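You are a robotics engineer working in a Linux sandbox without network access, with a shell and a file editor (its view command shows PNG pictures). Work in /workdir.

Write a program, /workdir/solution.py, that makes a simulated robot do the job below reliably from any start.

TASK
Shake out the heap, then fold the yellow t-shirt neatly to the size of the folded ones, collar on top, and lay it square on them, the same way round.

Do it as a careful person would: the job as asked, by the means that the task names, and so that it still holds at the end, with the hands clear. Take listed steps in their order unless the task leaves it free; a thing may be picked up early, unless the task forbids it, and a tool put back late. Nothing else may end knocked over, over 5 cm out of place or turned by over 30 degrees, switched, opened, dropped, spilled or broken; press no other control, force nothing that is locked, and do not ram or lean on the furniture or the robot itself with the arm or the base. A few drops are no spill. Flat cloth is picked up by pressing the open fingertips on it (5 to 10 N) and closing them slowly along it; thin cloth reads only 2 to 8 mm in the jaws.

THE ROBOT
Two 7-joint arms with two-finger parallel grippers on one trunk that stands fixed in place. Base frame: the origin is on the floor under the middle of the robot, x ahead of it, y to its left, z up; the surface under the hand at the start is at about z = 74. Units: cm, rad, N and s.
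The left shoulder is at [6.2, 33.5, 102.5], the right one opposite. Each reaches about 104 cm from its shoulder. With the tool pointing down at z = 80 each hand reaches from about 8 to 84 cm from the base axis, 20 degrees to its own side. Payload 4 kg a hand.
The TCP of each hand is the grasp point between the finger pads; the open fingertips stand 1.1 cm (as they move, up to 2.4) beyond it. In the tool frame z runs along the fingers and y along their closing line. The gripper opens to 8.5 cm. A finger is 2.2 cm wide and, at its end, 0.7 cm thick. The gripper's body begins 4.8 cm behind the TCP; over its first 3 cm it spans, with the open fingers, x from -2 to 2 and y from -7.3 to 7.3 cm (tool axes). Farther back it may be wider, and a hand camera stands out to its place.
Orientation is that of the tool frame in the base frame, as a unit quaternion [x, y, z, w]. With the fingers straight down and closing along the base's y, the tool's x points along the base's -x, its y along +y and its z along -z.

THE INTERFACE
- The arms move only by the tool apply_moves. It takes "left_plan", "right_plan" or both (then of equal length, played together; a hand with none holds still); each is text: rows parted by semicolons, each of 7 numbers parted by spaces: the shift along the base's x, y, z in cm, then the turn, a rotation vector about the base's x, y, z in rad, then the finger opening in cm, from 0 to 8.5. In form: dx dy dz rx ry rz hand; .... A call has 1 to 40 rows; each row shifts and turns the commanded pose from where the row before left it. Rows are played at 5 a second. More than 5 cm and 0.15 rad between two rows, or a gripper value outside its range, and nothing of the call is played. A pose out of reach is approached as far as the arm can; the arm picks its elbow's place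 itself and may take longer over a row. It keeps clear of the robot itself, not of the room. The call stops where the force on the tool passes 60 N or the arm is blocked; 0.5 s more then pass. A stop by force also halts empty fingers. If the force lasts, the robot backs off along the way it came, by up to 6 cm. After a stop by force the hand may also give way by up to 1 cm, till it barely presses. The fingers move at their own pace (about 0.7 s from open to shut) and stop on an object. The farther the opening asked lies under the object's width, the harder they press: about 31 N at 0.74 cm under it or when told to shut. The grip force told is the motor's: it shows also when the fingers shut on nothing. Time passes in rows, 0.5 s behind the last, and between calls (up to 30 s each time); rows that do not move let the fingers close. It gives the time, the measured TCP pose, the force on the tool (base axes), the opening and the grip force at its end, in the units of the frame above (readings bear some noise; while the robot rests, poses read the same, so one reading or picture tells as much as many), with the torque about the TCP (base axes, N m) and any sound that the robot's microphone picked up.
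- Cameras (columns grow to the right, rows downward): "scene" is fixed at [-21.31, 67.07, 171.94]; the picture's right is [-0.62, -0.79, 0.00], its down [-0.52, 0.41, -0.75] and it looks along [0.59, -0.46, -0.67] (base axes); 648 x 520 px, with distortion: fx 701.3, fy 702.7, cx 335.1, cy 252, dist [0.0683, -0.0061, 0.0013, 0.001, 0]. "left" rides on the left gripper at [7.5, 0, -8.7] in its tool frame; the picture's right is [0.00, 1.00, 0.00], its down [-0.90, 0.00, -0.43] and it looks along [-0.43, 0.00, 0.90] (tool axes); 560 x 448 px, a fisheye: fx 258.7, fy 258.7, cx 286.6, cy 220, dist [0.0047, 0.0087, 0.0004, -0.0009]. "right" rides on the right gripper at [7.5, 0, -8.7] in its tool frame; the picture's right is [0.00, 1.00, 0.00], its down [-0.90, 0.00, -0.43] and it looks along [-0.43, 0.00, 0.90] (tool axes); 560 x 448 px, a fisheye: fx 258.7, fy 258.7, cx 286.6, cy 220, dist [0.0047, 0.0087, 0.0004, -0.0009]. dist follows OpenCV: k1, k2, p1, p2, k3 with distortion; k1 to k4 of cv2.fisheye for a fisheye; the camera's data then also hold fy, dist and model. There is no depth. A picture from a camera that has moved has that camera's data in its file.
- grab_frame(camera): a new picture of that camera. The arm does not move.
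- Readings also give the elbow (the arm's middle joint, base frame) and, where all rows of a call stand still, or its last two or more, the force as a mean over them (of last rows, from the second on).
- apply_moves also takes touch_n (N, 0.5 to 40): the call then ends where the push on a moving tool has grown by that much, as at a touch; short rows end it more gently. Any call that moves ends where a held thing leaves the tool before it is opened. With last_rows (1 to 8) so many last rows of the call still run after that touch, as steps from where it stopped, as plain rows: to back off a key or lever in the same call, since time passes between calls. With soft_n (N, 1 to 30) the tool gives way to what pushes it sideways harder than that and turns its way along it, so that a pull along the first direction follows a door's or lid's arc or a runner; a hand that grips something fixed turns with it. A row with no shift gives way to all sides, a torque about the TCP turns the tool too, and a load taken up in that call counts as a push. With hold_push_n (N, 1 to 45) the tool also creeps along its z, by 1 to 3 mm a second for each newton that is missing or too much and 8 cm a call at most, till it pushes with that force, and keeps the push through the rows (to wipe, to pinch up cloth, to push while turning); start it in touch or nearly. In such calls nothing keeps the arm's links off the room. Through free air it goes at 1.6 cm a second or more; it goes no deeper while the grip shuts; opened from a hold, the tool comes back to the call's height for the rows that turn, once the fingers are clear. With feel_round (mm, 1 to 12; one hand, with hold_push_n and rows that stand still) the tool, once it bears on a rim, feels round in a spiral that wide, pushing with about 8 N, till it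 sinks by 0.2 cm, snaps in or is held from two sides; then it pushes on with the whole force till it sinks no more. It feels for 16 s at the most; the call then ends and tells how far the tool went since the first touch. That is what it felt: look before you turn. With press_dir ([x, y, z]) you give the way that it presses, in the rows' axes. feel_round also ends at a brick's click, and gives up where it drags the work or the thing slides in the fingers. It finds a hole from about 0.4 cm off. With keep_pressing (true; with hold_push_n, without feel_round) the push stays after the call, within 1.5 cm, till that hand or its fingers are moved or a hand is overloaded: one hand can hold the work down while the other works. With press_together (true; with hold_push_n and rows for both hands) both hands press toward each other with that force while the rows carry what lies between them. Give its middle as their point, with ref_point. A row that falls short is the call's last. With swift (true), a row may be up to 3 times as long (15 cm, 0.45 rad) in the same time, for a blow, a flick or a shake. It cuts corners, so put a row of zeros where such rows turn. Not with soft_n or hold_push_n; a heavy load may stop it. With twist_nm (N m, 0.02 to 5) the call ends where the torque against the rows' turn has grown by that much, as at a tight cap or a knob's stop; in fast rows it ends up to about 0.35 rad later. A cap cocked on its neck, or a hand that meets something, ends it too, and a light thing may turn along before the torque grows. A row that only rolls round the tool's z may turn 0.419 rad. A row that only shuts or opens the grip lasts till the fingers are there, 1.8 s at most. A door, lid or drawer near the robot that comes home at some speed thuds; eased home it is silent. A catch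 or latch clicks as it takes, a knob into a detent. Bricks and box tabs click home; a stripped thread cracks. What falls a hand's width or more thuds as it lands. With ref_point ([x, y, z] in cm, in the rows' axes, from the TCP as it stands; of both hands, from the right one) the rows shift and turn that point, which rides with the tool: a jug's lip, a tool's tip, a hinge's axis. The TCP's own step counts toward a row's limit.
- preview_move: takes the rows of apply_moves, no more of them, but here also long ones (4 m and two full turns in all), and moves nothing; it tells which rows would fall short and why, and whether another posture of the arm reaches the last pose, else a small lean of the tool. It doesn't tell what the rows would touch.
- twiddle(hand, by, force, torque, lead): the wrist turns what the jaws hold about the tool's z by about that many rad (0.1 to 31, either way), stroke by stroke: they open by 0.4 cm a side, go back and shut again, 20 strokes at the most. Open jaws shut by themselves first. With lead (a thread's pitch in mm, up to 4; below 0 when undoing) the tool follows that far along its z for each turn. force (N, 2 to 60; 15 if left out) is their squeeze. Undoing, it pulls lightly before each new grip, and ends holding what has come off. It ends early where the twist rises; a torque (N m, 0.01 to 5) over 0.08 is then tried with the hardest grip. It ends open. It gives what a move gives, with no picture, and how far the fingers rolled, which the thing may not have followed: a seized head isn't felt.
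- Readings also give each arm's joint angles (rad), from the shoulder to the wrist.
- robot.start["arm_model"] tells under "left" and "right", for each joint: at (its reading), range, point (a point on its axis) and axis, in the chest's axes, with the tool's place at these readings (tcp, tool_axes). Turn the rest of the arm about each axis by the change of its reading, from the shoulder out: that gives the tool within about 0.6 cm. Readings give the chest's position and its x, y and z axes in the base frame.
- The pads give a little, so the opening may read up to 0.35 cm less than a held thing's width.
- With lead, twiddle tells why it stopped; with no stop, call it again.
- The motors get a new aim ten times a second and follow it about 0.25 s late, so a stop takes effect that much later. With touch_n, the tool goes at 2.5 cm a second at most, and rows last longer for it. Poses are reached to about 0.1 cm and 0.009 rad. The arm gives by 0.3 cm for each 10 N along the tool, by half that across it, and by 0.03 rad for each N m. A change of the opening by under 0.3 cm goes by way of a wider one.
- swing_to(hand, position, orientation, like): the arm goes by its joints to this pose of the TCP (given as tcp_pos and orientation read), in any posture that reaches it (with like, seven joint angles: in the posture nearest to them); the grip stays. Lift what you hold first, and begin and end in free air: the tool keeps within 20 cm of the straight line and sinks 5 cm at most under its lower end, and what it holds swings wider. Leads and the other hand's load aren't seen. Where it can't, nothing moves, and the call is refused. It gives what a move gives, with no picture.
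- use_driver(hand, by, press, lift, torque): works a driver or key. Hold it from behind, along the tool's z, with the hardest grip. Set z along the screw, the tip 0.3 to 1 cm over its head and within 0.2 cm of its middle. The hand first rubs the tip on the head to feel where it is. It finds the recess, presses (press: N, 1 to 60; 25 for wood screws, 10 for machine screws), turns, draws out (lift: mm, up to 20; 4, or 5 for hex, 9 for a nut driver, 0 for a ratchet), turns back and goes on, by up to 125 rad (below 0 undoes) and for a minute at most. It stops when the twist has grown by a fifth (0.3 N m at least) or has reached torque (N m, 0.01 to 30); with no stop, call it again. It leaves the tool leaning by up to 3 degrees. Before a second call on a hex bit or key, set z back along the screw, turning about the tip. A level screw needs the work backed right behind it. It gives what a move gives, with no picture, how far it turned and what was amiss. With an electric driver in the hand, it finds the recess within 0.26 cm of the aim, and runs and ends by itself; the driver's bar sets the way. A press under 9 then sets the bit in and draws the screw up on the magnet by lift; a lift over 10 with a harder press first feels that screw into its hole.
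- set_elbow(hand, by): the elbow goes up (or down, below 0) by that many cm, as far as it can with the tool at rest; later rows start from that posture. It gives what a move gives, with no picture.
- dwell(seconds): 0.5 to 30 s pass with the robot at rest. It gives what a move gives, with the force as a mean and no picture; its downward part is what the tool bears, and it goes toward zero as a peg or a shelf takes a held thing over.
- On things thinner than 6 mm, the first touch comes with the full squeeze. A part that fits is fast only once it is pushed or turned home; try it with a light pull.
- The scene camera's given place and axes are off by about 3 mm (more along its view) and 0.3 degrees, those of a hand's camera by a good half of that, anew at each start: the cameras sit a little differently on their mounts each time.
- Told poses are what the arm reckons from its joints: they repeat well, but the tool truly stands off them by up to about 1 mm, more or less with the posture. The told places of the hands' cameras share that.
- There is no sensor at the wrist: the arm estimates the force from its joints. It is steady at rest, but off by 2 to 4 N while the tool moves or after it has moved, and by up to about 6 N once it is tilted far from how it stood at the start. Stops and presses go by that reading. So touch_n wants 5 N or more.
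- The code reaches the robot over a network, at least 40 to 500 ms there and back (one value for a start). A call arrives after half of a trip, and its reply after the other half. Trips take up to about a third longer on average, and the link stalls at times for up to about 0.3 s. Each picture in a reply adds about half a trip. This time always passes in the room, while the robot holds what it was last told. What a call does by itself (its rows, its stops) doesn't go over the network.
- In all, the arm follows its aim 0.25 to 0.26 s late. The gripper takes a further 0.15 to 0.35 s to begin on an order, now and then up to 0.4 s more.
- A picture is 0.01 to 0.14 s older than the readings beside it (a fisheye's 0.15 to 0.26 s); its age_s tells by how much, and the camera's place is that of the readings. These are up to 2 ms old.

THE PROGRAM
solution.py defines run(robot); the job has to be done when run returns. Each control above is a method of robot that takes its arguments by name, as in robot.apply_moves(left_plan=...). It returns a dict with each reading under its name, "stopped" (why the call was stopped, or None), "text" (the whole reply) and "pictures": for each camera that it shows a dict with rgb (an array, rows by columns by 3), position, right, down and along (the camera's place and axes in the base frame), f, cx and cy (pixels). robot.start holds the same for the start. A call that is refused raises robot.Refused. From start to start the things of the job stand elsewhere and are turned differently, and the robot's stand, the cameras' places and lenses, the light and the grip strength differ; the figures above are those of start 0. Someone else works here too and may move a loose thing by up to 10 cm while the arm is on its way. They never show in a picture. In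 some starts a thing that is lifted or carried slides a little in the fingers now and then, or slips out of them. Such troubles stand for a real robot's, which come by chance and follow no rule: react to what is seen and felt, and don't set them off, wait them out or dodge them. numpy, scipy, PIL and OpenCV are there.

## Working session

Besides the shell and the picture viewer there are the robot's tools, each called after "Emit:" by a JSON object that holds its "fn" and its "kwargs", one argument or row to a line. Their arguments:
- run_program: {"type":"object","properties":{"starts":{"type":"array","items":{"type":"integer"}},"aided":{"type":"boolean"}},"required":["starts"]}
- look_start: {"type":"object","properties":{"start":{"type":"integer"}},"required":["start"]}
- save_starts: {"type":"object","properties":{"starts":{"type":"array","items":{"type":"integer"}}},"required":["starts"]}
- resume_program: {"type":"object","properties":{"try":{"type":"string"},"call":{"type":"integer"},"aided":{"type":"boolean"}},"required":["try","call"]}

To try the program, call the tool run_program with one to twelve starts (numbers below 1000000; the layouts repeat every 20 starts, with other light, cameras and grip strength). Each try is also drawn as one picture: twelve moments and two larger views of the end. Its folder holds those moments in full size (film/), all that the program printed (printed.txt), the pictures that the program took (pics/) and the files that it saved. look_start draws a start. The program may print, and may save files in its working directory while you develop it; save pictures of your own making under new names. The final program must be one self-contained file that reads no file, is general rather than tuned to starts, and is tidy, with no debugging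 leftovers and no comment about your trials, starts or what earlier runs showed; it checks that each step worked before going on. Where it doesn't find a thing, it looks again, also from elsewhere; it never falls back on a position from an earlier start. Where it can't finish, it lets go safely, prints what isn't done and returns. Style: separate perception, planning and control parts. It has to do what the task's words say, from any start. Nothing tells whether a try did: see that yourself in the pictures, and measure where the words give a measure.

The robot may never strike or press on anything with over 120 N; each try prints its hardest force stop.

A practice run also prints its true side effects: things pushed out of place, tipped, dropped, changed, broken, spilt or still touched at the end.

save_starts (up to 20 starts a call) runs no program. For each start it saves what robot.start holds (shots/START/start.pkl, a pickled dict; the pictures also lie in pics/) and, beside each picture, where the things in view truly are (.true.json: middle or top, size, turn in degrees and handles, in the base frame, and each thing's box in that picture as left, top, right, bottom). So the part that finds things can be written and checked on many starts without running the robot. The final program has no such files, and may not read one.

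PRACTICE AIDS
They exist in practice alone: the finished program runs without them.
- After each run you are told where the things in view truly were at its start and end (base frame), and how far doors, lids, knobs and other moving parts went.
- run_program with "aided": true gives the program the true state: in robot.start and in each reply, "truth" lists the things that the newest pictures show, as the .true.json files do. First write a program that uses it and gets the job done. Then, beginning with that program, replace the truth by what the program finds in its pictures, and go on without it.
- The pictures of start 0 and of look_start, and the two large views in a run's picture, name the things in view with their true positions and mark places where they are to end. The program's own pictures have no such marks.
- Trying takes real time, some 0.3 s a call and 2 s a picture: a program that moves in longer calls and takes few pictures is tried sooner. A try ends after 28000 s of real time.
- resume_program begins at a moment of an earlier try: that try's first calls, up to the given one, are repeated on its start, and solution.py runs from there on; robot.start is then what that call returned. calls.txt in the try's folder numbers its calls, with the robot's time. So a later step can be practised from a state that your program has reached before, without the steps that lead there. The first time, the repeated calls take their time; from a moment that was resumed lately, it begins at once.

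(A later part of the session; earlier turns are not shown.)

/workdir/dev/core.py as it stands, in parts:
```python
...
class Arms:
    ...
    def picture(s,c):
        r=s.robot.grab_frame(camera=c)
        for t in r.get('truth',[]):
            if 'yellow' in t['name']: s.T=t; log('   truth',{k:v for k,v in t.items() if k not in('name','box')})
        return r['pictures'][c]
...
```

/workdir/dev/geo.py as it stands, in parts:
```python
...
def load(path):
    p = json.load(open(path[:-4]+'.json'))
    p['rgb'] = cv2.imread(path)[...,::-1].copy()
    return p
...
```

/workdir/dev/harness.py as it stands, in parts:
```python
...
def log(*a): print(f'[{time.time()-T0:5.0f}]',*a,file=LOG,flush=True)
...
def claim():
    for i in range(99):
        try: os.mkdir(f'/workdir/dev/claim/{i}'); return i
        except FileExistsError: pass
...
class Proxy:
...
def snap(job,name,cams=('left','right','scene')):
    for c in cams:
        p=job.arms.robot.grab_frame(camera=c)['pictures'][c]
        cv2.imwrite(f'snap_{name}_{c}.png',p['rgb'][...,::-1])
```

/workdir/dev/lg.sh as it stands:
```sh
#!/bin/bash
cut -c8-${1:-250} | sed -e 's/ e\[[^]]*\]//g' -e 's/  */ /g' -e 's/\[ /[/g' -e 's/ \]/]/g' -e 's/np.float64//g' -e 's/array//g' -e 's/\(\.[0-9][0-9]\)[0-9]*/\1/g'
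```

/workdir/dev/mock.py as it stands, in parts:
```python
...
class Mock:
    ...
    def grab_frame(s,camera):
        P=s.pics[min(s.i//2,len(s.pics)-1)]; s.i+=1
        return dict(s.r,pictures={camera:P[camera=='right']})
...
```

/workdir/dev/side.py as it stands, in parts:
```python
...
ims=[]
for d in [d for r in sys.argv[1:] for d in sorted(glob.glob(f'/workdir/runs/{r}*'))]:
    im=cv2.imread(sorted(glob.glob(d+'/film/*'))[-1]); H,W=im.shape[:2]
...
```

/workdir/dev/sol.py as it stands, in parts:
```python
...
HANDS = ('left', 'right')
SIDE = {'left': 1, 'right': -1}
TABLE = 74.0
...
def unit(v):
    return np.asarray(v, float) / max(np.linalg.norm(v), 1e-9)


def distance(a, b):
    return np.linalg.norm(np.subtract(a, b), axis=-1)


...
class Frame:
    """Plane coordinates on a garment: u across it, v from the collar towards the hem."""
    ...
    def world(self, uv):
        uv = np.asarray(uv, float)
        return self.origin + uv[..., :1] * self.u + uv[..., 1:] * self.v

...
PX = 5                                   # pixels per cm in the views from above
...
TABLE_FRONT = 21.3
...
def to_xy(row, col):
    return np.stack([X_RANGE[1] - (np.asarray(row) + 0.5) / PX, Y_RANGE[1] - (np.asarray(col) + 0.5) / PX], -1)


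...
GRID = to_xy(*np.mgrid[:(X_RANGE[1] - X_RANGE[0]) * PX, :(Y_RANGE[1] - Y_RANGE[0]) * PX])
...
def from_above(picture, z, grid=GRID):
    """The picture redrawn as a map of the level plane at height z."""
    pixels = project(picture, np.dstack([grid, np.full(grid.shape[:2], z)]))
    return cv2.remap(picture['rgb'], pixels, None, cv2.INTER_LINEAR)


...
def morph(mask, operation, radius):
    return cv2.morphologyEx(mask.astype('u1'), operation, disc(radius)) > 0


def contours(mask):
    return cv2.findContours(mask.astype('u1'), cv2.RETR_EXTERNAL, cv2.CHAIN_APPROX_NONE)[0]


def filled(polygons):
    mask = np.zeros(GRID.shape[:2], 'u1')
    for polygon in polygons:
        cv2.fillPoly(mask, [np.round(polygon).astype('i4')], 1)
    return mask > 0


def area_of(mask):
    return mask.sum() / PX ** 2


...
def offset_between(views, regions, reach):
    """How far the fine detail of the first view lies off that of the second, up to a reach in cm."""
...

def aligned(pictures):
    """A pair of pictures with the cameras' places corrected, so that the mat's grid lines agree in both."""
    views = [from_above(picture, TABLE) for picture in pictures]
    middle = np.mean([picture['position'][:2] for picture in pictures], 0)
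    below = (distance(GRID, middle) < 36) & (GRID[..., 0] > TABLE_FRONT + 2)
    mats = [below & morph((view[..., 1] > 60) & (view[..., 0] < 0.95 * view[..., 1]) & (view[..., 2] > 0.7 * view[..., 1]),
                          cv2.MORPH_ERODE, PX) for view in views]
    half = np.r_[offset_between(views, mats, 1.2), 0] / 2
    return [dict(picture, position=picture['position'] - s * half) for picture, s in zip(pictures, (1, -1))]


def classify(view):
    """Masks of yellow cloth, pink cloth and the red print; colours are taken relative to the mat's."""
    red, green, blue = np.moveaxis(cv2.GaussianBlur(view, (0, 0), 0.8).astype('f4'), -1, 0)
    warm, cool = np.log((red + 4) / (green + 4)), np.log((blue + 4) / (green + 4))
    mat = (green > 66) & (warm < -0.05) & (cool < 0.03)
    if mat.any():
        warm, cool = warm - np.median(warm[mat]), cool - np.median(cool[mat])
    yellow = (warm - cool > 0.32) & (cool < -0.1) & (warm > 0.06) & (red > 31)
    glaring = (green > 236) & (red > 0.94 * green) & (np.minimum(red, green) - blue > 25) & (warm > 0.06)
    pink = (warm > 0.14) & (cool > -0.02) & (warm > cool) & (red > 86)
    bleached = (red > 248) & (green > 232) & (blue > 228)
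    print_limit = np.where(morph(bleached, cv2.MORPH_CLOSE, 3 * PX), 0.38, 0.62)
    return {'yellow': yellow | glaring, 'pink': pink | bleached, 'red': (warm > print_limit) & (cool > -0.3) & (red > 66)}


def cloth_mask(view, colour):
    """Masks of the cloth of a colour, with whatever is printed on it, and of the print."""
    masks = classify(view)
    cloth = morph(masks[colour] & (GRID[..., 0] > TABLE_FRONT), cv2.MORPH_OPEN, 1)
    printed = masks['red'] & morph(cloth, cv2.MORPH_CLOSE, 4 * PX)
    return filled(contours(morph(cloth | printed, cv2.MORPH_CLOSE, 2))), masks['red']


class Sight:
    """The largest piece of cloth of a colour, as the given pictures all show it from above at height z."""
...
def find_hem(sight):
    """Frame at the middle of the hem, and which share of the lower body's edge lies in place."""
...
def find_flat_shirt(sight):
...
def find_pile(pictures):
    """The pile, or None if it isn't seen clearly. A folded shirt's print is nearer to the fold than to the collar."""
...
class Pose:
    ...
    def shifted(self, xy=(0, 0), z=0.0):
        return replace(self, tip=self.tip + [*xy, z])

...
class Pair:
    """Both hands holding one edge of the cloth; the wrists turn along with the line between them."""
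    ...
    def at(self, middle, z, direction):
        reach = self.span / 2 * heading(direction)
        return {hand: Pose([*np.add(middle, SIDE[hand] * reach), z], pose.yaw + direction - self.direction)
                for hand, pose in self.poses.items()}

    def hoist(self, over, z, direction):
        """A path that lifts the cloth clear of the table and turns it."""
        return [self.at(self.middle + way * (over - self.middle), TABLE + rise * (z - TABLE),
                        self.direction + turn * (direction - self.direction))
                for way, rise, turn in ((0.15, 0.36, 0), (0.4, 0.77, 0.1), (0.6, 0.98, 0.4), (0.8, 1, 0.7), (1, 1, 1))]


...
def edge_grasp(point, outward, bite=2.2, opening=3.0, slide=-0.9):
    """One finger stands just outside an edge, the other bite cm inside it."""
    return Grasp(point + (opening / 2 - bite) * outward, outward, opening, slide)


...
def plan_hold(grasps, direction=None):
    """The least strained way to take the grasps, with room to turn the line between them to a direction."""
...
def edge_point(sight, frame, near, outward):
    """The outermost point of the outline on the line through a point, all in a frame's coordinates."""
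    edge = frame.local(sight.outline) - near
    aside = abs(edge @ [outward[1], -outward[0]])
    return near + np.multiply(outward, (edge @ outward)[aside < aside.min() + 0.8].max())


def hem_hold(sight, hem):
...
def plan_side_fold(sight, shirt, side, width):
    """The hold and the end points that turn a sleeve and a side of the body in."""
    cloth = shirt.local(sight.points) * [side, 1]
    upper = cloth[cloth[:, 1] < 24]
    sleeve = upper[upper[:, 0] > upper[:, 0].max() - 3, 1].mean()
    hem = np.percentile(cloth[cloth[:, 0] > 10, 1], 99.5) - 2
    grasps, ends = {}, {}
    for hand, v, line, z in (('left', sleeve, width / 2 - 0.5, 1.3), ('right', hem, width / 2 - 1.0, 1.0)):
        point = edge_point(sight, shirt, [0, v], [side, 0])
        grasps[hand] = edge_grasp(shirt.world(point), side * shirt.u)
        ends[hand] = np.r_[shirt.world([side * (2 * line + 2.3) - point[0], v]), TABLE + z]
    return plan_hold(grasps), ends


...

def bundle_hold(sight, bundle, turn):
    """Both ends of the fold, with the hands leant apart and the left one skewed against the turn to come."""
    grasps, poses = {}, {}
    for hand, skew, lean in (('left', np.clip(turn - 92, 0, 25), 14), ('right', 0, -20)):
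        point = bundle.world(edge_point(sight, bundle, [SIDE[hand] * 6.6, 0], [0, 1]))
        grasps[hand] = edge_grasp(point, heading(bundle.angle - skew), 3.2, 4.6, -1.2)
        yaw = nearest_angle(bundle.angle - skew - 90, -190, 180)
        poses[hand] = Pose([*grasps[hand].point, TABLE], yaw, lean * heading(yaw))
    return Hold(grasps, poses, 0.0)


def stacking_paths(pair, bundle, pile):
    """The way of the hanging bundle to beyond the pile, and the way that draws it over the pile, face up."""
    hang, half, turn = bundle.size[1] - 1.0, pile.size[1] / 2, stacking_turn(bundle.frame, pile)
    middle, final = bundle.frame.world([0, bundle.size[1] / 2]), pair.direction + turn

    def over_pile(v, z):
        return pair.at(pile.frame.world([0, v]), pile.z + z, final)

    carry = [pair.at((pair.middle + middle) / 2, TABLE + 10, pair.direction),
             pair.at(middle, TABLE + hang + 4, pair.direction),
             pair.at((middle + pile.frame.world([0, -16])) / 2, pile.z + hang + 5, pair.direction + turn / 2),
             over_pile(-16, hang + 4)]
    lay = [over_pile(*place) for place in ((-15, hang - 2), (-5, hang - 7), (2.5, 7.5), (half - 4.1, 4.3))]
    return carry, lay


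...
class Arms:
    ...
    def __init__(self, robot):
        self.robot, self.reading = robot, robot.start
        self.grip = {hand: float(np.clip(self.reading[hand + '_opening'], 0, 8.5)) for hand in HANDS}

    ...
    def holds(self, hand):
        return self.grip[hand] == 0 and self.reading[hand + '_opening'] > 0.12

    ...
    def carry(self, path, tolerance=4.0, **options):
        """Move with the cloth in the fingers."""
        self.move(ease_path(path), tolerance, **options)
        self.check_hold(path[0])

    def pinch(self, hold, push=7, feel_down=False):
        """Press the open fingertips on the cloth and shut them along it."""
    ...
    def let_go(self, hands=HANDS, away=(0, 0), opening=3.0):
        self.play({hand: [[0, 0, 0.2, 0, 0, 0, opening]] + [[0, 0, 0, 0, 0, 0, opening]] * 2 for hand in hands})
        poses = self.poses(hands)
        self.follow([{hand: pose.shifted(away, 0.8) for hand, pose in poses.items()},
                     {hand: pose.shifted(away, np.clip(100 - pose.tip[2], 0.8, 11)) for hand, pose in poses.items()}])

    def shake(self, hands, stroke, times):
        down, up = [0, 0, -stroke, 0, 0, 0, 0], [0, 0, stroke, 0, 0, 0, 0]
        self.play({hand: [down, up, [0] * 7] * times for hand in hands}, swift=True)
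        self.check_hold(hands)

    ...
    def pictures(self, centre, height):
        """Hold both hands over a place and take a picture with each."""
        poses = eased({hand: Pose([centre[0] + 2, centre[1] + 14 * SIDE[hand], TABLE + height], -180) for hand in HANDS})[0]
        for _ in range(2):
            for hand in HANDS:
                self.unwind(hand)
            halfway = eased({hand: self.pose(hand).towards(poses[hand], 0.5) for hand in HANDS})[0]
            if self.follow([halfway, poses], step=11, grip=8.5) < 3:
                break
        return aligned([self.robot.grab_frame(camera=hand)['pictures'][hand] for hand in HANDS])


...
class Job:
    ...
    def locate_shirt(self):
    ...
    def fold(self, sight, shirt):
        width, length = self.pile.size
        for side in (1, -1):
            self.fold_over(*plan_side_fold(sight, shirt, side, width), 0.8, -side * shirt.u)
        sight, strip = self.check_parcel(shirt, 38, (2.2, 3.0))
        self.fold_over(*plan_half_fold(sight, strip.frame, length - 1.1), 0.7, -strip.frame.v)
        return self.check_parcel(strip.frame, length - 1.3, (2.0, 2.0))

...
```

```bash
cd /workdir; cp dev/sol.py dev/sol_030.py; python3 - <<'EOF'
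s=open('dev/sol.py').read()
def rep(a,b):
    global s
    assert s.count(a)==1,(s.count(a),a)
    s=s.replace(a,b)
rep('''    """Masks of yellow cloth, pink cloth and the red print; colours are taken relative to the mat's."""''',
    '''    """Masks of the green mat, yellow cloth, pink cloth and the red print; colours are taken relative to the mat's."""''')
rep('''    return {'yellow': yellow | glaring, 'pink': pink | bleached, 'red': (warm > print_limit) & (cool > -0.3) & (red > 66)}
''','''    printed = (warm > print_limit) & (cool > -0.3) & (red > 66)
    return {'mat': mat, 'yellow': yellow | glaring, 'pink': pink | bleached, 'red': printed}


def table_mask(mat):
    """The table top, with all that lies on it; the floor around it has much the colour of the shirt."""
    edges = contours(morph(mat, cv2.MORPH_OPEN, PX))
    return filled([cv2.convexHull(np.vstack(edges))] if edges else []) & (GRID[..., 0] > TABLE_FRONT)
''')
rep("masks[colour] & (GRID[..., 0] > TABLE_FRONT)","masks[colour] & table_mask(masks['mat'])")
rep("self.reading[hand + '_opening'] > 0.12","self.reading[hand + '_opening'] > 0.06")
open('dev/sol.py','w').write(s)
EOF
cat > /tmp/t.py <<'EOF'
import sys,glob,pickle; sys.path.insert(0,'/workdir/dev')
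from sol import *
import sol_030
from multiprocessing import Pool
def one(f):
    P,z=pickle.load(open(f,'rb'))
    col='pink' if z==78 else 'yellow'
    m=np.all([cloth_mask(from_above(p,z),col)[0] for p in P],0)
    cs=sorted(contours(m),key=cv2.contourArea,reverse=True)+[np.zeros((1,1,2),'i4')]*2
    c=cs[1]; mat=[area_of(table_mask(classify(from_above(p,z))['mat'])) for p in P]
    return (round(cv2.contourArea(c)/25),f[14:],to_xy(c[:,0,1].mean(),c[:,0,0].mean()).round(),Sight(P,z,col).area-sol_030.Sight(P,z,col).area,min(mat))
R=Pool(8).map(one,sorted(glob.glob('/workdir/runs/030_start*/sight*.pkl')+glob.glob('/workdir/runs/016_start*/sight*.pkl')))
print(len(R))
for k in (lambda w:-w[0],lambda w:-abs(w[3]),lambda w:w[4]):
    for w in sorted(R,key=k)[:4]: print(w)
    print()
EOF
python3 /tmp/t.py; grep -hE " o0\.(0|1[0-2])[0-9]* g[1-9]" runs/016*/log.txt runs/030*/log.txt | grep -oE " o0\.(0|1[0-2])[0-9]* g[0-9]+" | cut -d' ' -f2 | sort | uniq -c; grep -hoE " o0\.(0|1[0-2])[0-9]* g[1-9][0-9]" runs/00*/log.txt | cut -d' ' -f2 | sort | uniq -c
```

```text
298
(2, '016_start4/sight00.pkl', array([24., 13.]), np.float64(0.0), np.float64(4990.64))
(2, '030_start316/sight01.pkl', array([ 43., -33.]), np.float64(0.0), np.float64(7786.36))
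(2, '030_start316/sight02.pkl', array([ 43., -33.]), np.float64(0.0), np.float64(7800.08))
(2, '030_start316/sight06.pkl', array([ 43., -34.]), np.float64(0.0), np.float64(6255.52))

(0, '030_start309/sight18.pkl', array([86., 70.]), np.float64(-210.72000000000003), np.float64(4821.12))
(0, '030_start309/sight17.pkl', array([86., 70.]), np.float64(-175.76), np.float64(5173.36))
(0, '030_start309/sight00.pkl', array([86., 70.]), np.float64(-149.79999999999998), np.float64(4803.64))
(0, '030_start309/sight08.pkl', array([86., 70.]), np.float64(-98.36000000000001), np.float64(6014.08))

(0, '030_start313/sight22.pkl', array([86., 70.]), np.float64(0.0), np.float64(4265.2))
(0, '030_start303/sight11.pkl', array([86., 70.]), np.float64(0.0), np.float64(4277.68))
(0, '030_start315/sight10.pkl', array([86., 70.]), np.float64(0.0), np.float64(4281.8))
(0, '030_start313/sight11.pkl', array([86., 70.]), np.float64(0.0), np.float64(4284.68))

      1 o0.03
      1 o0.08
      2 o0.12
     68 o0.0
      1 o0.06
      1 o0.11
```

```bash
cd /workdir; python3 - <<'EOF'
import sys,glob,pickle; sys.path.insert(0,'/workdir/dev')
from sol import *
import sol_030
ims=[]
for n in ('00','08','17','18'):
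    P,z=pickle.load(open(f'/workdir/runs/030_start309/sight{n}.pkl','rb')); col='pink' if z==78 else 'yellow'
    a,b=Sight(P,z,col),sol_030.Sight(P,z,col); print(n,z,a.area,b.area)
    v=a.views[1].copy(); cv2.drawContours(v,contours(b.mask),-1,(255,0,0),3); cv2.drawContours(v,contours(a.mask),-1,(0,0,255),1); cv2.drawContours(v,contours(table_mask(classify(a.views[1])['mat'])),-1,(0,0,0),1)
    ims.append(v[:,270:,::-1])
cv2.imwrite('/tmp/b.png',np.hstack(ims))
EOF
grep ">>> pile" runs/030_start309/log.txt | bash dev/lg.sh
```

```text
00 78.0 146.4 296.2
08 74.4 474.6 572.96
17 78.0 119.88 295.64
18 79.51257513373804 149.32 360.04
 >>> pile (Frame(origin=([46.1, -23.8]), angle=(167.92)), ([17.9, 19.8]), (77.81))
 >>> pile (Frame(origin=([46.1, -23.9]), angle=(167.62)), ([17.8, 19.8]), (77.81))
```

View /tmp/b.png

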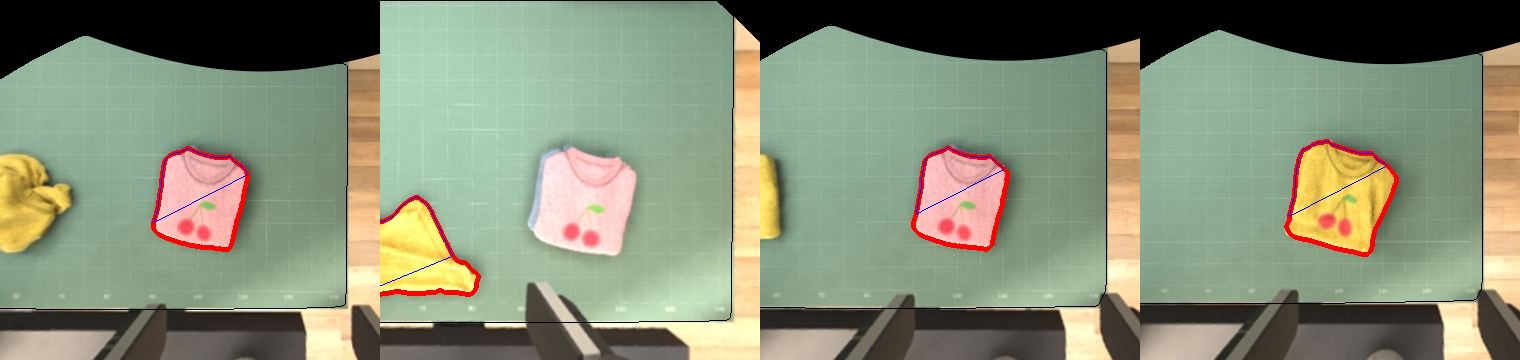

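```bash
cd /workdir; python3 - <<'EOF'
s=open('dev/sol.py').read()
def rep(a,b):
    global s
    assert s.count(a)==1,(s.count(a),a)
    s=s.replace(a,b)
rep('''    mat = (green > 66) & (warm < -0.05) & (cool < 0.03)
    if mat.any():
        warm, cool = warm - np.median(warm[mat]), cool - np.median(cool[mat])
''','''    mat = lit = (green > 45) & (GRID[..., 0] > TABLE_FRONT)
    for _ in range(2):
        if mat.any():
            warm, cool = warm - np.median(warm[mat]), cool - np.median(cool[mat])
        mat = lit & (abs(warm) < 0.12) & (abs(cool) < 0.15)
''')
rep('''    mats = [below & morph((view[..., 1] > 60) & (view[..., 0] < 0.95 * view[..., 1]) & (view[..., 2] > 0.7 * view[..., 1]),
                          cv2.MORPH_ERODE, PX) for view in views]
''','''    mats = [below & morph(classify(view)['mat'], cv2.MORPH_ERODE, PX) for view in views]
''')
rep(''' if edges else []) & (GRID[..., 0] > TABLE_FRONT)
''',''' if edges else [])
''')
open('dev/sol.py','w').write(s)
EOF
python3 /tmp/t.py; cat > /tmp/t2.py <<'EOF'
import sys,glob,pickle; sys.path.insert(0,'/workdir/dev')
from sol import *
import sol_030
from multiprocessing import Pool
def one(f):
    P,z=pickle.load(open(f,'rb'))
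    a,b=aligned(P),sol_030.aligned(P)
    out=[]
    for p in P:
        v=from_above(p,74); m=classify(v)['mat']; c=np.median(v[m],0)+4; out.append([np.log(c[0]/c[1]),np.log(c[2]/c[1]),c[1],area_of(m)])
    return f[14:],distance(a[0]['position'],P[0]['position']),distance(b[0]['position'],P[0]['position']),out
R=Pool(8).map(one,sorted(glob.glob('/workdir/runs/030_start*/sight*.pkl')+glob.glob('/workdir/runs/016_start*/sight*.pkl')))
for w in sorted(R,key=lambda w:-w[1])[:4]: print(w[:3])
print(max(w[2] for w in R))
print(np.percentile(np.vstack([w[3] for w in R]),[0,5,50,95,100],0).round(2))
EOF
python3 /tmp/t2.py
```

```text
298
(2, '030_start316/sight01.pkl', array([ 43., -33.]), np.float64(-0.0800000000000125), np.float64(7767.96))
(2, '030_start316/sight02.pkl', array([ 43., -33.]), np.float64(0.0), np.float64(7780.68))
(2, '030_start316/sight06.pkl', array([ 43., -34.]), np.float64(0.0), np.float64(6269.44))
(1, '016_start0/sight04.pkl', array([ 38., -31.]), np.float64(0.08000000000004093), np.float64(7680.56))

(0, '030_start313/sight01.pkl', array([86., 70.]), np.float64(-20.079999999999984), np.float64(7767.12))
(0, '030_start309/sight12.pkl', array([ 44., -28.]), np.float64(-0.7999999999999545), np.float64(7761.16))
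(0, '030_start309/sight15.pkl', array([ 44., -29.]), np.float64(-0.4800000000000182), np.float64(6952.28))
(0, '030_start309/sight05.pkl', array([86., 70.]), np.float64(-0.4399999999999409), np.float64(7789.12))

(0, '030_start313/sight22.pkl', array([86., 70.]), np.float64(0.0), np.float64(4284.16))
(0, '030_start303/sight11.pkl', array([86., 70.]), np.float64(0.0), np.float64(4286.88))
(0, '030_start315/sight10.pkl', array([86., 70.]), np.float64(0.0), np.float64(4290.36))
(0, '030_start313/sight11.pkl', array([86., 70.]), np.float64(0.0), np.float64(4301.4))

('030_start303/sight05.pkl', np.float64(0.7353910524340114), np.float64(0.7071067811865476))
('030_start303/sight08.pkl', np.float64(0.5203844732503071), np.float64(0.05999999999999872))
('030_start303/sight11.pkl', np.float64(0.46043457732885434), np.float64(0.4804164859785694))
('030_start309/sight00.pkl', np.float64(0.05656854249492323), np.float64(0.019999999999999574))
0.7071067811865476
[[-3.00000e-01 -2.30000e-01  1.14000e+02  4.35312e+03]
 [-2.50000e-01 -1.90000e-01  1.36000e+02  4.87263e+03]
 [-1.90000e-01 -1.40000e-01  1.67000e+02  6.39556e+03]
 [-1.30000e-01 -9.00000e-02  1.99000e+02  7.19825e+03]
 [-6.00000e-02 -5.00000e-02  2.31000e+02  7.51160e+03]]
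```

```bash
cd /workdir; ls runs/030_start303/pics | head -8; cat runs/030_start303/pics/$(ls runs/030_start303/pics | grep json | tail -1) | head -c 600; cat > /tmp/t3.py <<'EOF'
import sys,glob,pickle,json; sys.path.insert(0,'/workdir/dev')
from sol import *
from multiprocessing import Pool
np.set_printoptions(precision=1,suppress=True)
def load(f):
    d=json.load(open(f[:-4]+'.json')); d={k:(np.array(v) if isinstance(v,list) else v) for k,v in d.items()}; d['rgb']=cv2.imread(f)[...,::-1].copy(); return d
def pairs(d):
    fs=sorted(glob.glob(d+'/pics/*.png')); fs=[f for f in fs if not f.split('/')[-1].startswith('000')]
    return [(a,b) for a,b in zip(fs,fs[1:]) if 'left' in a and 'right' in b]
def one(d):
    out=[]
    for a,b in pairs(d):
        P=[load(a),load(b)]; A=aligned(P); out.append('%.1f,%.1f'%tuple(2*(P[0]['position']-A[0]['position'])[:2]))
    return d[-3:]+' '+' '.join(out[:16])
if __name__=='__main__':
    for r in Pool(8).map(one,sorted(glob.glob('/workdir/runs/030_start*'))): print(r)
EOF
python3 /tmp/t3.py
```

```text
000_left.json
000_left.png
000_right.json
000_right.png
000_scene.json
000_scene.png
002_left.json
002_left.png
{"position": [52.76, -36.05, 121.17], "right": [0.0018, -1.0, 0.0004], "down": [-0.905, -0.0015, 0.4255], "along": [-0.4255, -0.0012, -0.905], "f": 258.7, "cx": 286.6, "cy": 220.0, "fy": 258.7, "dist": [0.0047, 0.0087, 0.0004, -0.0009], "model": "fisheye", "age_s": 0.209}300 0.3,0.1 0.2,0.1 0.1,0.1 0.1,0.1 0.1,0.0 0.0,0.2 0.0,0.0 0.0,0.1 0.0,0.1 0.1,0.1 0.2,0.1 0.2,0.1
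301 0.6,-0.2 0.7,-0.1 0.7,-0.1 0.6,-0.1 0.7,-0.2 0.7,-0.1 0.7,-0.2 0.6,-0.1 0.6,-0.1 0.5,-0.2 0.5,-0.2
303 -0.7,0.3 0.3,-0.6 0.5,-0.6 0.3,-0.5 0.3,-0.7 0.5,0.4 0.4,-0.6 0.3,-0.4 0.3,-0.3 0.4,-0.6 -0.6,0.5 -0.6,0.5
309 -0.3,0.0 -0.3,0.0 -0.3,-0.0 -0.3,-0.1 -0.6,0.3 -0.3,-0.0 -0.3,-0.1 -0.4,-0.1 -0.4,-0.1 -0.3,0.0 -0.2,-0.2 -0.3,-0.1 -0.6,0.1 -0.4,0.2 -0.7,0.2 -0.4,0.0
310 0.4,0.1 0.2,-0.2 0.2,-0.1 0.2,-0.2 0.3,-0.2 0.2,-0.2 0.2,-0.4 0.1,-0.2 0.2,-0.2 0.1,-0.2 0.1,-0.2 0.1,-0.2 0.2,-0.2 0.2,-0.2 0.2,-0.3 0.1,-0.3
313 0.0,-0.0 0.0,0.5 0.1,0.1 0.1,0.0 0.1,0.0 0.2,-0.0 0.2,-0.1 0.1,-0.0 -0.0,0.0 0.1,0.0 0.2,0.0 0.1,0.3 0.1,-0.1 0.1,0.1 0.1,0.0 0.2,0.0
314 -0.1,-0.2 0.1,0.0 0.1,0.0 -0.1,-0.1 -0.0,0.1 0.1,0.2 0.1,-0.0 0.1,0.2 -0.4,0.2 0.0,0.0 0.1,-0.0 -0.2,0.3 0.1,0.1 0.0,0.1 0.0,-0.1 0.2,0.0
315 -0.2,0.6 -0.3,0.2 -0.4,0.3 -0.4,0.2 -0.3,0.4 0.0,-0.0 -0.3,0.4 -0.2,0.4 -0.1,0.1 -0.2,0.3 -0.3,0.7
316 -0.5,0.4 -0.5,0.6 -0.6,0.5 -0.6,0.6 -0.5,0.6 -0.6,0.9 -0.5,0.6 -0.4,0.5 -0.6,0.6
317 0.2,0.1 0.2,0.1 0.2,0.1 0.2,0.1 0.2,0.0 0.2,0.1 0.1,0.1 0.1,0.2 0.1,0.1 0.2,0.1 0.1,0.1 0.1,0.1 0.1,0.1 0.2,0.1 0.2,0.1
318 0.0,0.1 -0.0,0.1 0.0,0.2 0.1,0.2 0.0,0.1 0.0,0.2 0.0,0.2 0.0,0.2 -0.1,0.3 -0.1,0.4 0.0,0.2 0.1,0.4
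319 0.3,0.4 0.2,0.3 0.0,0.0 0.2,0.1 0.1,0.3 -0.2,0.3 0.3,0.1 0.2,0.1 0.3,0.3 0.2,0.4
```

```bash
cd /workdir; python3 - <<'EOF'
s=open('dev/sol.py').read()
def rep(a,b):
    global s
    assert s.count(a)==1,(s.count(a),a)
    s=s.replace(a,b)
i=s.index('def aligned(pictures):'); j=s.index('def classify(view):')
s=s[:i]+s[j:]
rep('''def table_mask(mat):''','''def mat_offset(pictures):
    """How far the mat's grid lines in the first picture lie off those in the second."""
    views = [from_above(picture, TABLE) for picture in pictures]
    middle = np.mean([picture['position'][:2] for picture in pictures], 0)
    below = (distance(GRID, middle) < 36) & (GRID[..., 0] > TABLE_FRONT + 2)
    return offset_between(views, [below & morph(classify(view)['mat'], cv2.MORPH_ERODE, PX) for view in views], 1.2)


def aligned(pictures, offsets):
    """A pair of pictures with the cameras' places corrected by what the offsets measured so far agree on."""
    half = np.r_[np.median(offsets, 0), 0] / 2
    return [dict(picture, position=picture['position'] - s * half) for picture, s in zip(pictures, (1, -1))]


def table_mask(mat):''')
rep('''        return aligned([self.robot.grab_frame(camera=hand)['pictures'][hand] for hand in HANDS])
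''','''        pictures = [self.robot.grab_frame(camera=hand)['pictures'][hand] for hand in HANDS]
        self.camera_offsets.append(mat_offset(pictures))
        return aligned(pictures, self.camera_offsets)
''')
rep("        self.robot, self.reading = robot, robot.start\n","        self.robot, self.reading, self.camera_offsets = robot, robot.start, []\n")
rep("width / 2 - 0.5, 1.3), ('right', hem, width / 2 - 1.0, 1.0))","width / 2 - 0.35, 1.3), ('right', hem, width / 2 - 0.95, 1.0))")
rep("length - 1.1), 0.7,","length - 0.9), 0.7,")
rep("length - 1.3, (2.0, 2.0))","length - 0.4, (2.0, 2.0))")
rep('''def bundle_hold(sight, bundle, turn):
    """Both ends of the fold, with the hands leant apart and the left one skewed against the turn to come."""''',
'''def left_skew(turn):
    """By how much the left hand takes the bundle askew, so that its wrist can make a wide turn."""
    return np.clip(turn - 92, 0, 25)


def bundle_hold(sight, bundle, turn):
    """Both ends of the fold, with the hands leant apart."""''')
rep("('left', np.clip(turn - 92, 0, 25), 14)","('left', left_skew(turn), 14)")
rep('''    def over_pile(v, z):
        return pair.at(pile.frame.world([0, v]), pile.z + z, final)
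''','''    deeper_bite = 0.055 * left_skew(turn)

    def over_pile(v, z):
        poses = pair.at(pile.frame.world([0, v]), pile.z + z, final)
        return dict(poses, left=poses['left'].shifted(-deeper_bite * pile.frame.v))
''')
s=s.replace("pair.direction + turn\n\n    deeper_bite","pair.direction + turn\n    deeper_bite")
open('dev/sol.py','w').write(s)
EOF
python3 - <<'EOF'
import sys,glob,pickle; sys.path.insert(0,'/workdir/dev')
from sol import *
import sol_030
ims=[]
P,z=pickle.load(open(f'/workdir/runs/030_start313/sight01.pkl','rb'))
a,b=Sight(P,z),sol_030.Sight(P,z)
for v in a.views:
    v=v.copy(); cv2.drawContours(v,contours(b.mask),-1,(255,0,0),1); cv2.drawContours(v,contours(a.mask),-1,(0,0,255),1)
    ims.append(cv2.resize(v[130:290,210:370,::-1],None,fx=2,fy=2))
for r,n in (('303',8),('303',9),('309',15),('309',16),('314',14),('314',15),('313',19),('313',20)):
    fs=sorted(glob.glob(f'/workdir/runs/030_start{r}/top*.png')); im=cv2.imread(fs[-4 if len(ims)%2==0 else -3])[:,260:][20:240,20:240]
    ims.append(cv2.resize(im,(320,320),interpolation=cv2.INTER_CUBIC))
cv2.imwrite('/tmp/b.png',np.vstack([np.hstack(ims[0::2]),np.hstack(ims[1::2])]))
EOF
```

```text
(no output)
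```

View /tmp/b.png

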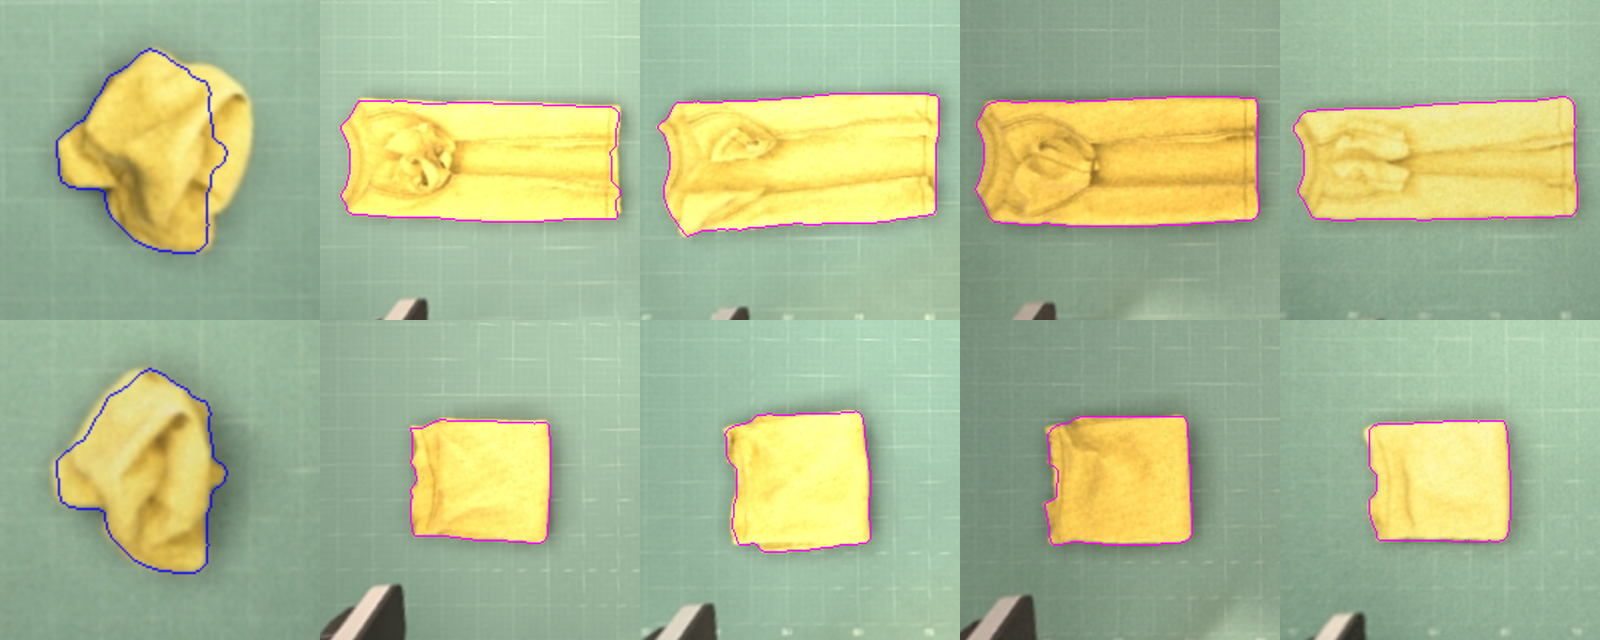

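```bash
cd /workdir; cat > dev/flats.py <<'EOF'
import sys,glob,pickle; sys.path.insert(0,'/workdir/dev')
from sol import *
def view(f,F,z,k=7,lo=(-25,-4),hi=(25,22),cam=0):
    P,_=pickle.load(open(f,'rb')); v,u=np.mgrid[lo[1]:hi[1]:1/k,lo[0]:hi[0]:1/k]
    im=from_above(P[cam],z,F.world(np.dstack([u,v])))[...,::-1].astype('f4'); g=im[...,1]; m=cv2.GaussianBlur(g,(0,0),12)
    return np.clip(im*0.8+(g-m)[...,None]*1.2,0,255).astype('u1')
if __name__=='__main__':
  ims=[]
  for d in [d for r in sys.argv[1:] for d in sorted(glob.glob(f'/workdir/runs/{r}*'))][:8]:
    fs=sorted(glob.glob(d+'/sight*.pkl')); P,z=pickle.load(open(fs[-5],'rb')); F=find_flat_shirt(Sight(P,z)).frame
    a=np.hstack([view(fs[-5],F,74.4),view(fs[-4],F,75,lo=(-12,-4),hi=(12,22))]); cv2.putText(a,d[-3:],(3,14),0,.5,(0,0,255),1); ims.append(a)
  while len(ims)%3: ims.append(ims[0]*0)
  cv2.imwrite('/tmp/b.png',np.vstack([np.hstack(ims[i:i+3]) for i in range(0,len(ims),3)]))
EOF
python3 dev/flats.py 030 && echo ok
```

```text
ok
```

View /tmp/b.png

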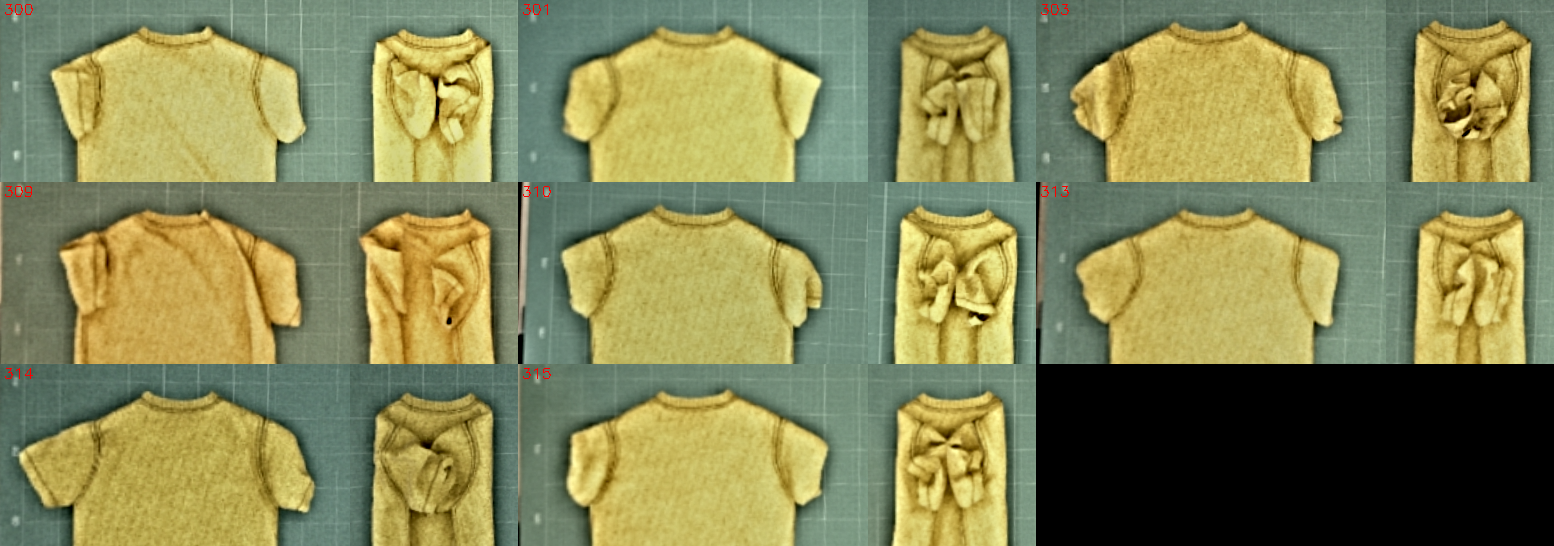

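```bash
cd /workdir; grep -n "lay_by_hem\|>>> see" runs/030_start301/log.txt | tail -12 | cut -c1-100; grep -m1 "fold_over" runs/030_start301/log.txt | cut -c1-60;  cat > solution.py <<'EOF'
import sys; sys.path.insert(0,'/workdir/dev')
from harness import *
from sol import *
def run(robot):
    v=claim(); log('variant',v)
    job=Job(Proxy(robot)); a=job.arms
    job.pile=find_pile(pickle.load(open('/workdir/runs/030_start301/sight00.pkl','rb'))[0])
    sight=job.locate_shirt(); F=find_flat_shirt(sight).frame
    if v in (0,1):
        u=(10.5,15)[v]; g={}
        for hand,s in SIDE.items():
            slope=unit([0.5*s,-0.87]); p=edge_point(sight,F,[s*u,4+(u-10.5)*0.55],slope)
            g[hand]=edge_grasp(F.world(p),F.world(slope)-F.origin)
        hold=plan_hold(g,0); log(hold.cost); a.pinch(hold)
        pair=Pair(a.poses()); a.carry(pair.hoist([47,10],116,0)); a.shake(HANDS,6,1); snap(job,'a',('scene',))
        a.carry([pair.at([47,y],z,0) for y,z in ((-4,112),(8,100),(21,86),(29,78.5),(34,75))],tolerance=3)
        a.let_go(away=(0,1.5))
    else:
        hem,fit=find_hem(sight); a.pinch(hem_hold(sight,hem)); pair=Pair(a.poses())
        a.carry(pair.hoist([47,33 if v==2 else 10],120,0)); a.shake(HANDS,6,1); snap(job,'a',('scene',))
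        if v==2:
            a.carry([pair.at([47,40],119,0)])
            a.carry([pair.at([47,y],z,0) for y,z in ((25,106),(12,90),(3,79))],step=14)
        else:
            a.carry([pair.at([47,y],z,0) for y,z in ((25,114),(32,100),(20,88),(6,79))],step=14)
        a.carry([pair.at([47,-1],75,0)]); a.let_go(away=(0,-1.5))
    log(find_flat_shirt(job.locate_shirt()))
EOF
rm -rf dev/claim/*
```

```text
73:[  693] >>> see 829 Flat(frame=Frame(origin=array([39.2, 33.6]), angle=274.2870148802502), overla
75:[  693] >>> step lay_by_hem 0.4
76:[  696] #63 t=146.0 pinch/lay_by_hem l:[50.  33.1 87. ] y-81 ln[0 0] F[1 0 1] o3.04 g0 e[ 27  18 
77:[  698] #64 t=147.6 pinch/lay_by_hem l:[50.1 33.  74.1] y-81 ln[0 0] F[1 1 4] o3.04 g0 e[ 34  18 
78:[  707] #65 t=149.3 pinch/lay_by_hem l:[50.1 33.  74.1] y-81 ln[0 0] F[0 1 8] o3.04 g1 e[ 34  18 
79:[  717] #66 t=151.0 pinch/lay_by_hem l:[49.3 33.  74.1] y-81 ln[0 0] F[3 0 7] o0.29 g43 e[ 34  18
80:[  749] #67 t=156.3 lay_by_hem l:[ 58.7  32.9 117.8] y-180 ln[ 9 -7] F[1 2 1] o0.23 g43 e[ 24  29
81:[  758] #68 t=158.1 shake/lay_by_hem l:[ 58.7  32.9 117.7] y-180 ln[ 9 -7] F[1 2 0] o0.23 g43 e[ 
82:[  780] #69 t=162.3 lay_by_hem l:[58.9 -0.9 75. ] y-180 ln[-1 -2] F[1 1 1] o0.23 g42 e[ 33   8 12
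83:[  787] #70 t=163.8 let_go/lay_by_hem l:[58.8 -1.  75.2] y-180 ln[-1 -2] F[1 0 0] o3.04 g0 e[ 33 
84:[  793] #71 t=166.2 let_go/lay_by_hem l:[58.9 -2.5 86.1] y-180 ln[-1 -2] F[0 0 0] o3.04 g0 e[ 31 
87:[  797] >>> see 1129 Flat(frame=Frame(origin=array([47.2, 35.9]), angle=269.88356362765114), over
[  799] #75 t=173.6 pinch/fold_over l:[63.9 26.2 87. ] y-270
```

Emit:
{"fn": "resume_program", "kwargs": {
  "try": "030_start301",
  "call": 71
}}

```text
start 301: the program ran to its end; ended at 200 s after 17 calls; force stops 0; side effects: none; picture: runs/031_start301/film.png
truly, at the start (base frame, cm): yellow t-shirt middle [45.8, 12.2, 77.1], its own corners (two of the hem, then the upper outer ends) [[39.9, 12.0, 74.2], [40.7, 16.9, 74.1], [44.9, 21.7, 74.1], [48.3, 9.9, 74.1]], the middle of its top edge [44.0, 16.2, 77.6], 20% lying open; folded pink t-shirt middle [42.8, -23.5, 77.0], turned -115.0 degrees; folded blue t-shirt middle [43.0, -23.3, 75.0], turned -118.0 degrees
truly, at the end (base frame, cm): yellow t-shirt middle [46.9, 19.7, 74.5], its own corners (two of the hem, then the upper outer ends) [[60.6, 0.0, 75.0], [33.9, 0.3, 75.0], [32.3, 28.6, 74.1], [62.8, 27.2, 74.1]], the middle of its top edge [47.1, 37.7, 74.2], 92% lying open
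```

Emit:
{"fn": "resume_program", "kwargs": {
  "try": "030_start301",
  "call": 71
}}

```text
start 301: the program crashed; ended at 174 s after 4 calls; force stops 0; side effects: none; picture: runs/032_start301/film.png
truly, at the start (base frame, cm): yellow t-shirt middle [45.8, 12.2, 77.1], its own corners (two of the hem, then the upper outer ends) [[39.9, 12.0, 74.2], [40.7, 16.9, 74.1], [44.9, 21.7, 74.1], [48.3, 9.9, 74.1]], the middle of its top edge [44.0, 16.2, 77.6], 20% lying open; folded pink t-shirt middle [42.8, -23.5, 77.0], turned -115.0 degrees; folded blue t-shirt middle [43.0, -23.3, 75.0], turned -118.0 degrees
truly, at the end (base frame, cm): yellow t-shirt middle [46.9, 17.5, 74.5], its own corners (two of the hem, then the upper outer ends) [[60.2, -2.1, 74.8], [34.3, -2.0, 74.9], [32.3, 25.5, 74.1], [62.2, 28.8, 75.0]], the middle of its top edge [47.3, 35.0, 74.2], 90% lying open
Traceback (most recent call last):
  File "solution.py", line 14, in run
    hold=plan_hold(g,0); log(hold.cost); a.pinch(hold)
                                         ~~~~~~~^^^^^^
  File "/workdir/dev/sol.py", line 776, in pinch
    self.move([above(13)], step=11, grip=opening)
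    ~~~~~~~~~^^^^^^^^^^^^^^^^^^^^^^^^^^^^^^^^^^^^
  File "/workdir/dev/sol.py", line 760, in move
    raise Setback(f'the arms stopped {miss:.0f} cm short')
sol.Setback: the arms stopped 7 cm short
```

Emit:
{"fn": "resume_program", "kwargs": {
  "try": "030_start301",
  "call": 71
}}

```text
start 301: the program ran to its end; ended at 204 s after 19 calls; force stops 0; side effects: none; picture: runs/033_start301/film.png
truly, at the start (base frame, cm): yellow t-shirt middle [45.8, 12.2, 77.1], its own corners (two of the hem, then the upper outer ends) [[39.9, 12.0, 74.2], [40.7, 16.9, 74.1], [44.9, 21.7, 74.1], [48.3, 9.9, 74.1]], the middle of its top edge [44.0, 16.2, 77.6], 20% lying open; folded pink t-shirt middle [42.8, -23.5, 77.0], turned -115.0 degrees; folded blue t-shirt middle [43.0, -23.3, 75.0], turned -118.0 degrees
truly, at the end (base frame, cm): yellow t-shirt middle [46.3, 16.0, 74.5], its own corners (two of the hem, then the upper outer ends) [[60.1, -1.2, 74.2], [34.0, -2.6, 74.9], [33.4, 24.9, 74.1], [60.2, 27.3, 75.0]], the middle of its top edge [46.0, 33.2, 74.2], 88% lying open
```

Emit:
{"fn": "resume_program", "kwargs": {
  "try": "030_start301",
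  "call": 71
}}

```text
start 301: the program ran to its end; ended at 202 s after 18 calls; force stops 0; side effects: none; picture: runs/034_start301/film.png
truly, at the start (base frame, cm): yellow t-shirt middle [45.8, 12.2, 77.1], its own corners (two of the hem, then the upper outer ends) [[39.9, 12.0, 74.2], [40.7, 16.9, 74.1], [44.9, 21.7, 74.1], [48.3, 9.9, 74.1]], the middle of its top edge [44.0, 16.2, 77.6], 20% lying open; folded pink t-shirt middle [42.8, -23.5, 77.0], turned -115.0 degrees; folded blue t-shirt middle [43.0, -23.3, 75.0], turned -118.0 degrees
truly, at the end (base frame, cm): yellow t-shirt middle [46.2, 16.8, 74.8], its own corners (two of the hem, then the upper outer ends) [[59.8, -1.8, 75.1], [33.7, -2.2, 75.0], [26.6, 27.8, 74.1], [62.7, 28.5, 75.6]], the middle of its top edge [45.9, 24.1, 74.2], 80% lying open
```

```bash
cd /workdir; cat > dev/last.py <<'EOF'
import sys,glob,os; sys.path.insert(0,'/workdir/dev')
from flats import *
A,B=[],[]
for d in [d for r in sys.argv[1:] for d in sorted(glob.glob(f'/workdir/runs/{r}*'))]:
    f=sorted(glob.glob(d+'/sight*.pkl'))[-1]; P,z=pickle.load(open(f,'rb')); s=Sight(P,z); F=Frame(s.points.mean(0),-90)
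    a=view(f,F,74.4,7,(-27,-24),(27,24)); cv2.putText(a,d.split('/')[-1],(3,14),0,.5,(0,0,255),1); A.append(a)
    g=glob.glob(d+'/snap_a_*.png')
    if g: B.append(cv2.resize(cv2.imread(g[0]),(a.shape[1],300),interpolation=cv2.INTER_AREA))
rows=[np.hstack(A[i:i+4]+[A[0]*0]*((4-len(A[i:i+4]))*(len(A)>4))) for i in range(0,len(A),4)]
cv2.imwrite('/tmp/b.png',np.vstack(rows+([np.hstack(B)] if len(B)==len(A)<=4 else [])))
EOF
rm -f /tmp/b.png; python3 dev/last.py 031 032 033 034
```

```text
(no output)
```

View /tmp/b.png

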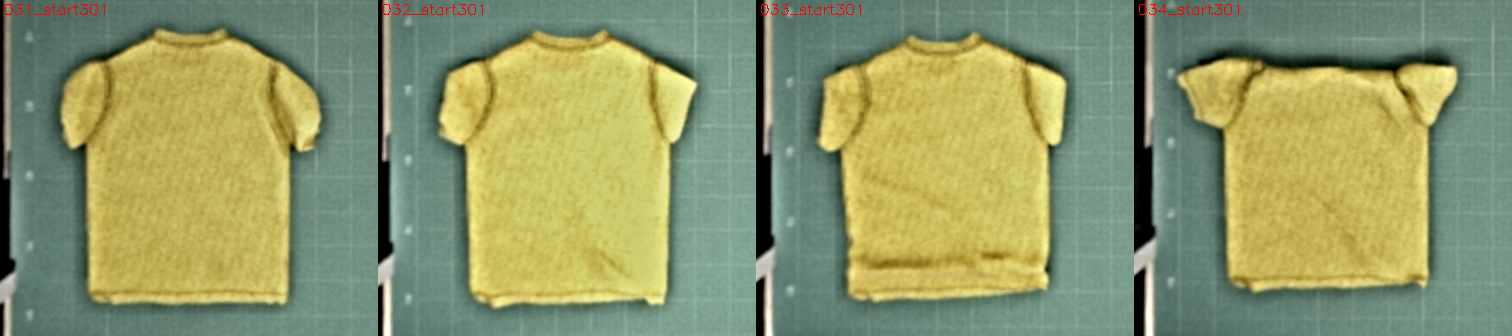

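```bash
cd /workdir; python3 - <<'EOF'
import cv2,numpy as np
ims=[cv2.imread(f'/workdir/runs/{r}_start301/snap_a_scene.png') for r in ('031','033','034')]
cv2.imwrite('/tmp/b.png',np.hstack([cv2.resize(i,None,fx=0.8,fy=0.8,interpolation=cv2.INTER_AREA) for i in ims]))
EOF
```

```text
(no output)
```

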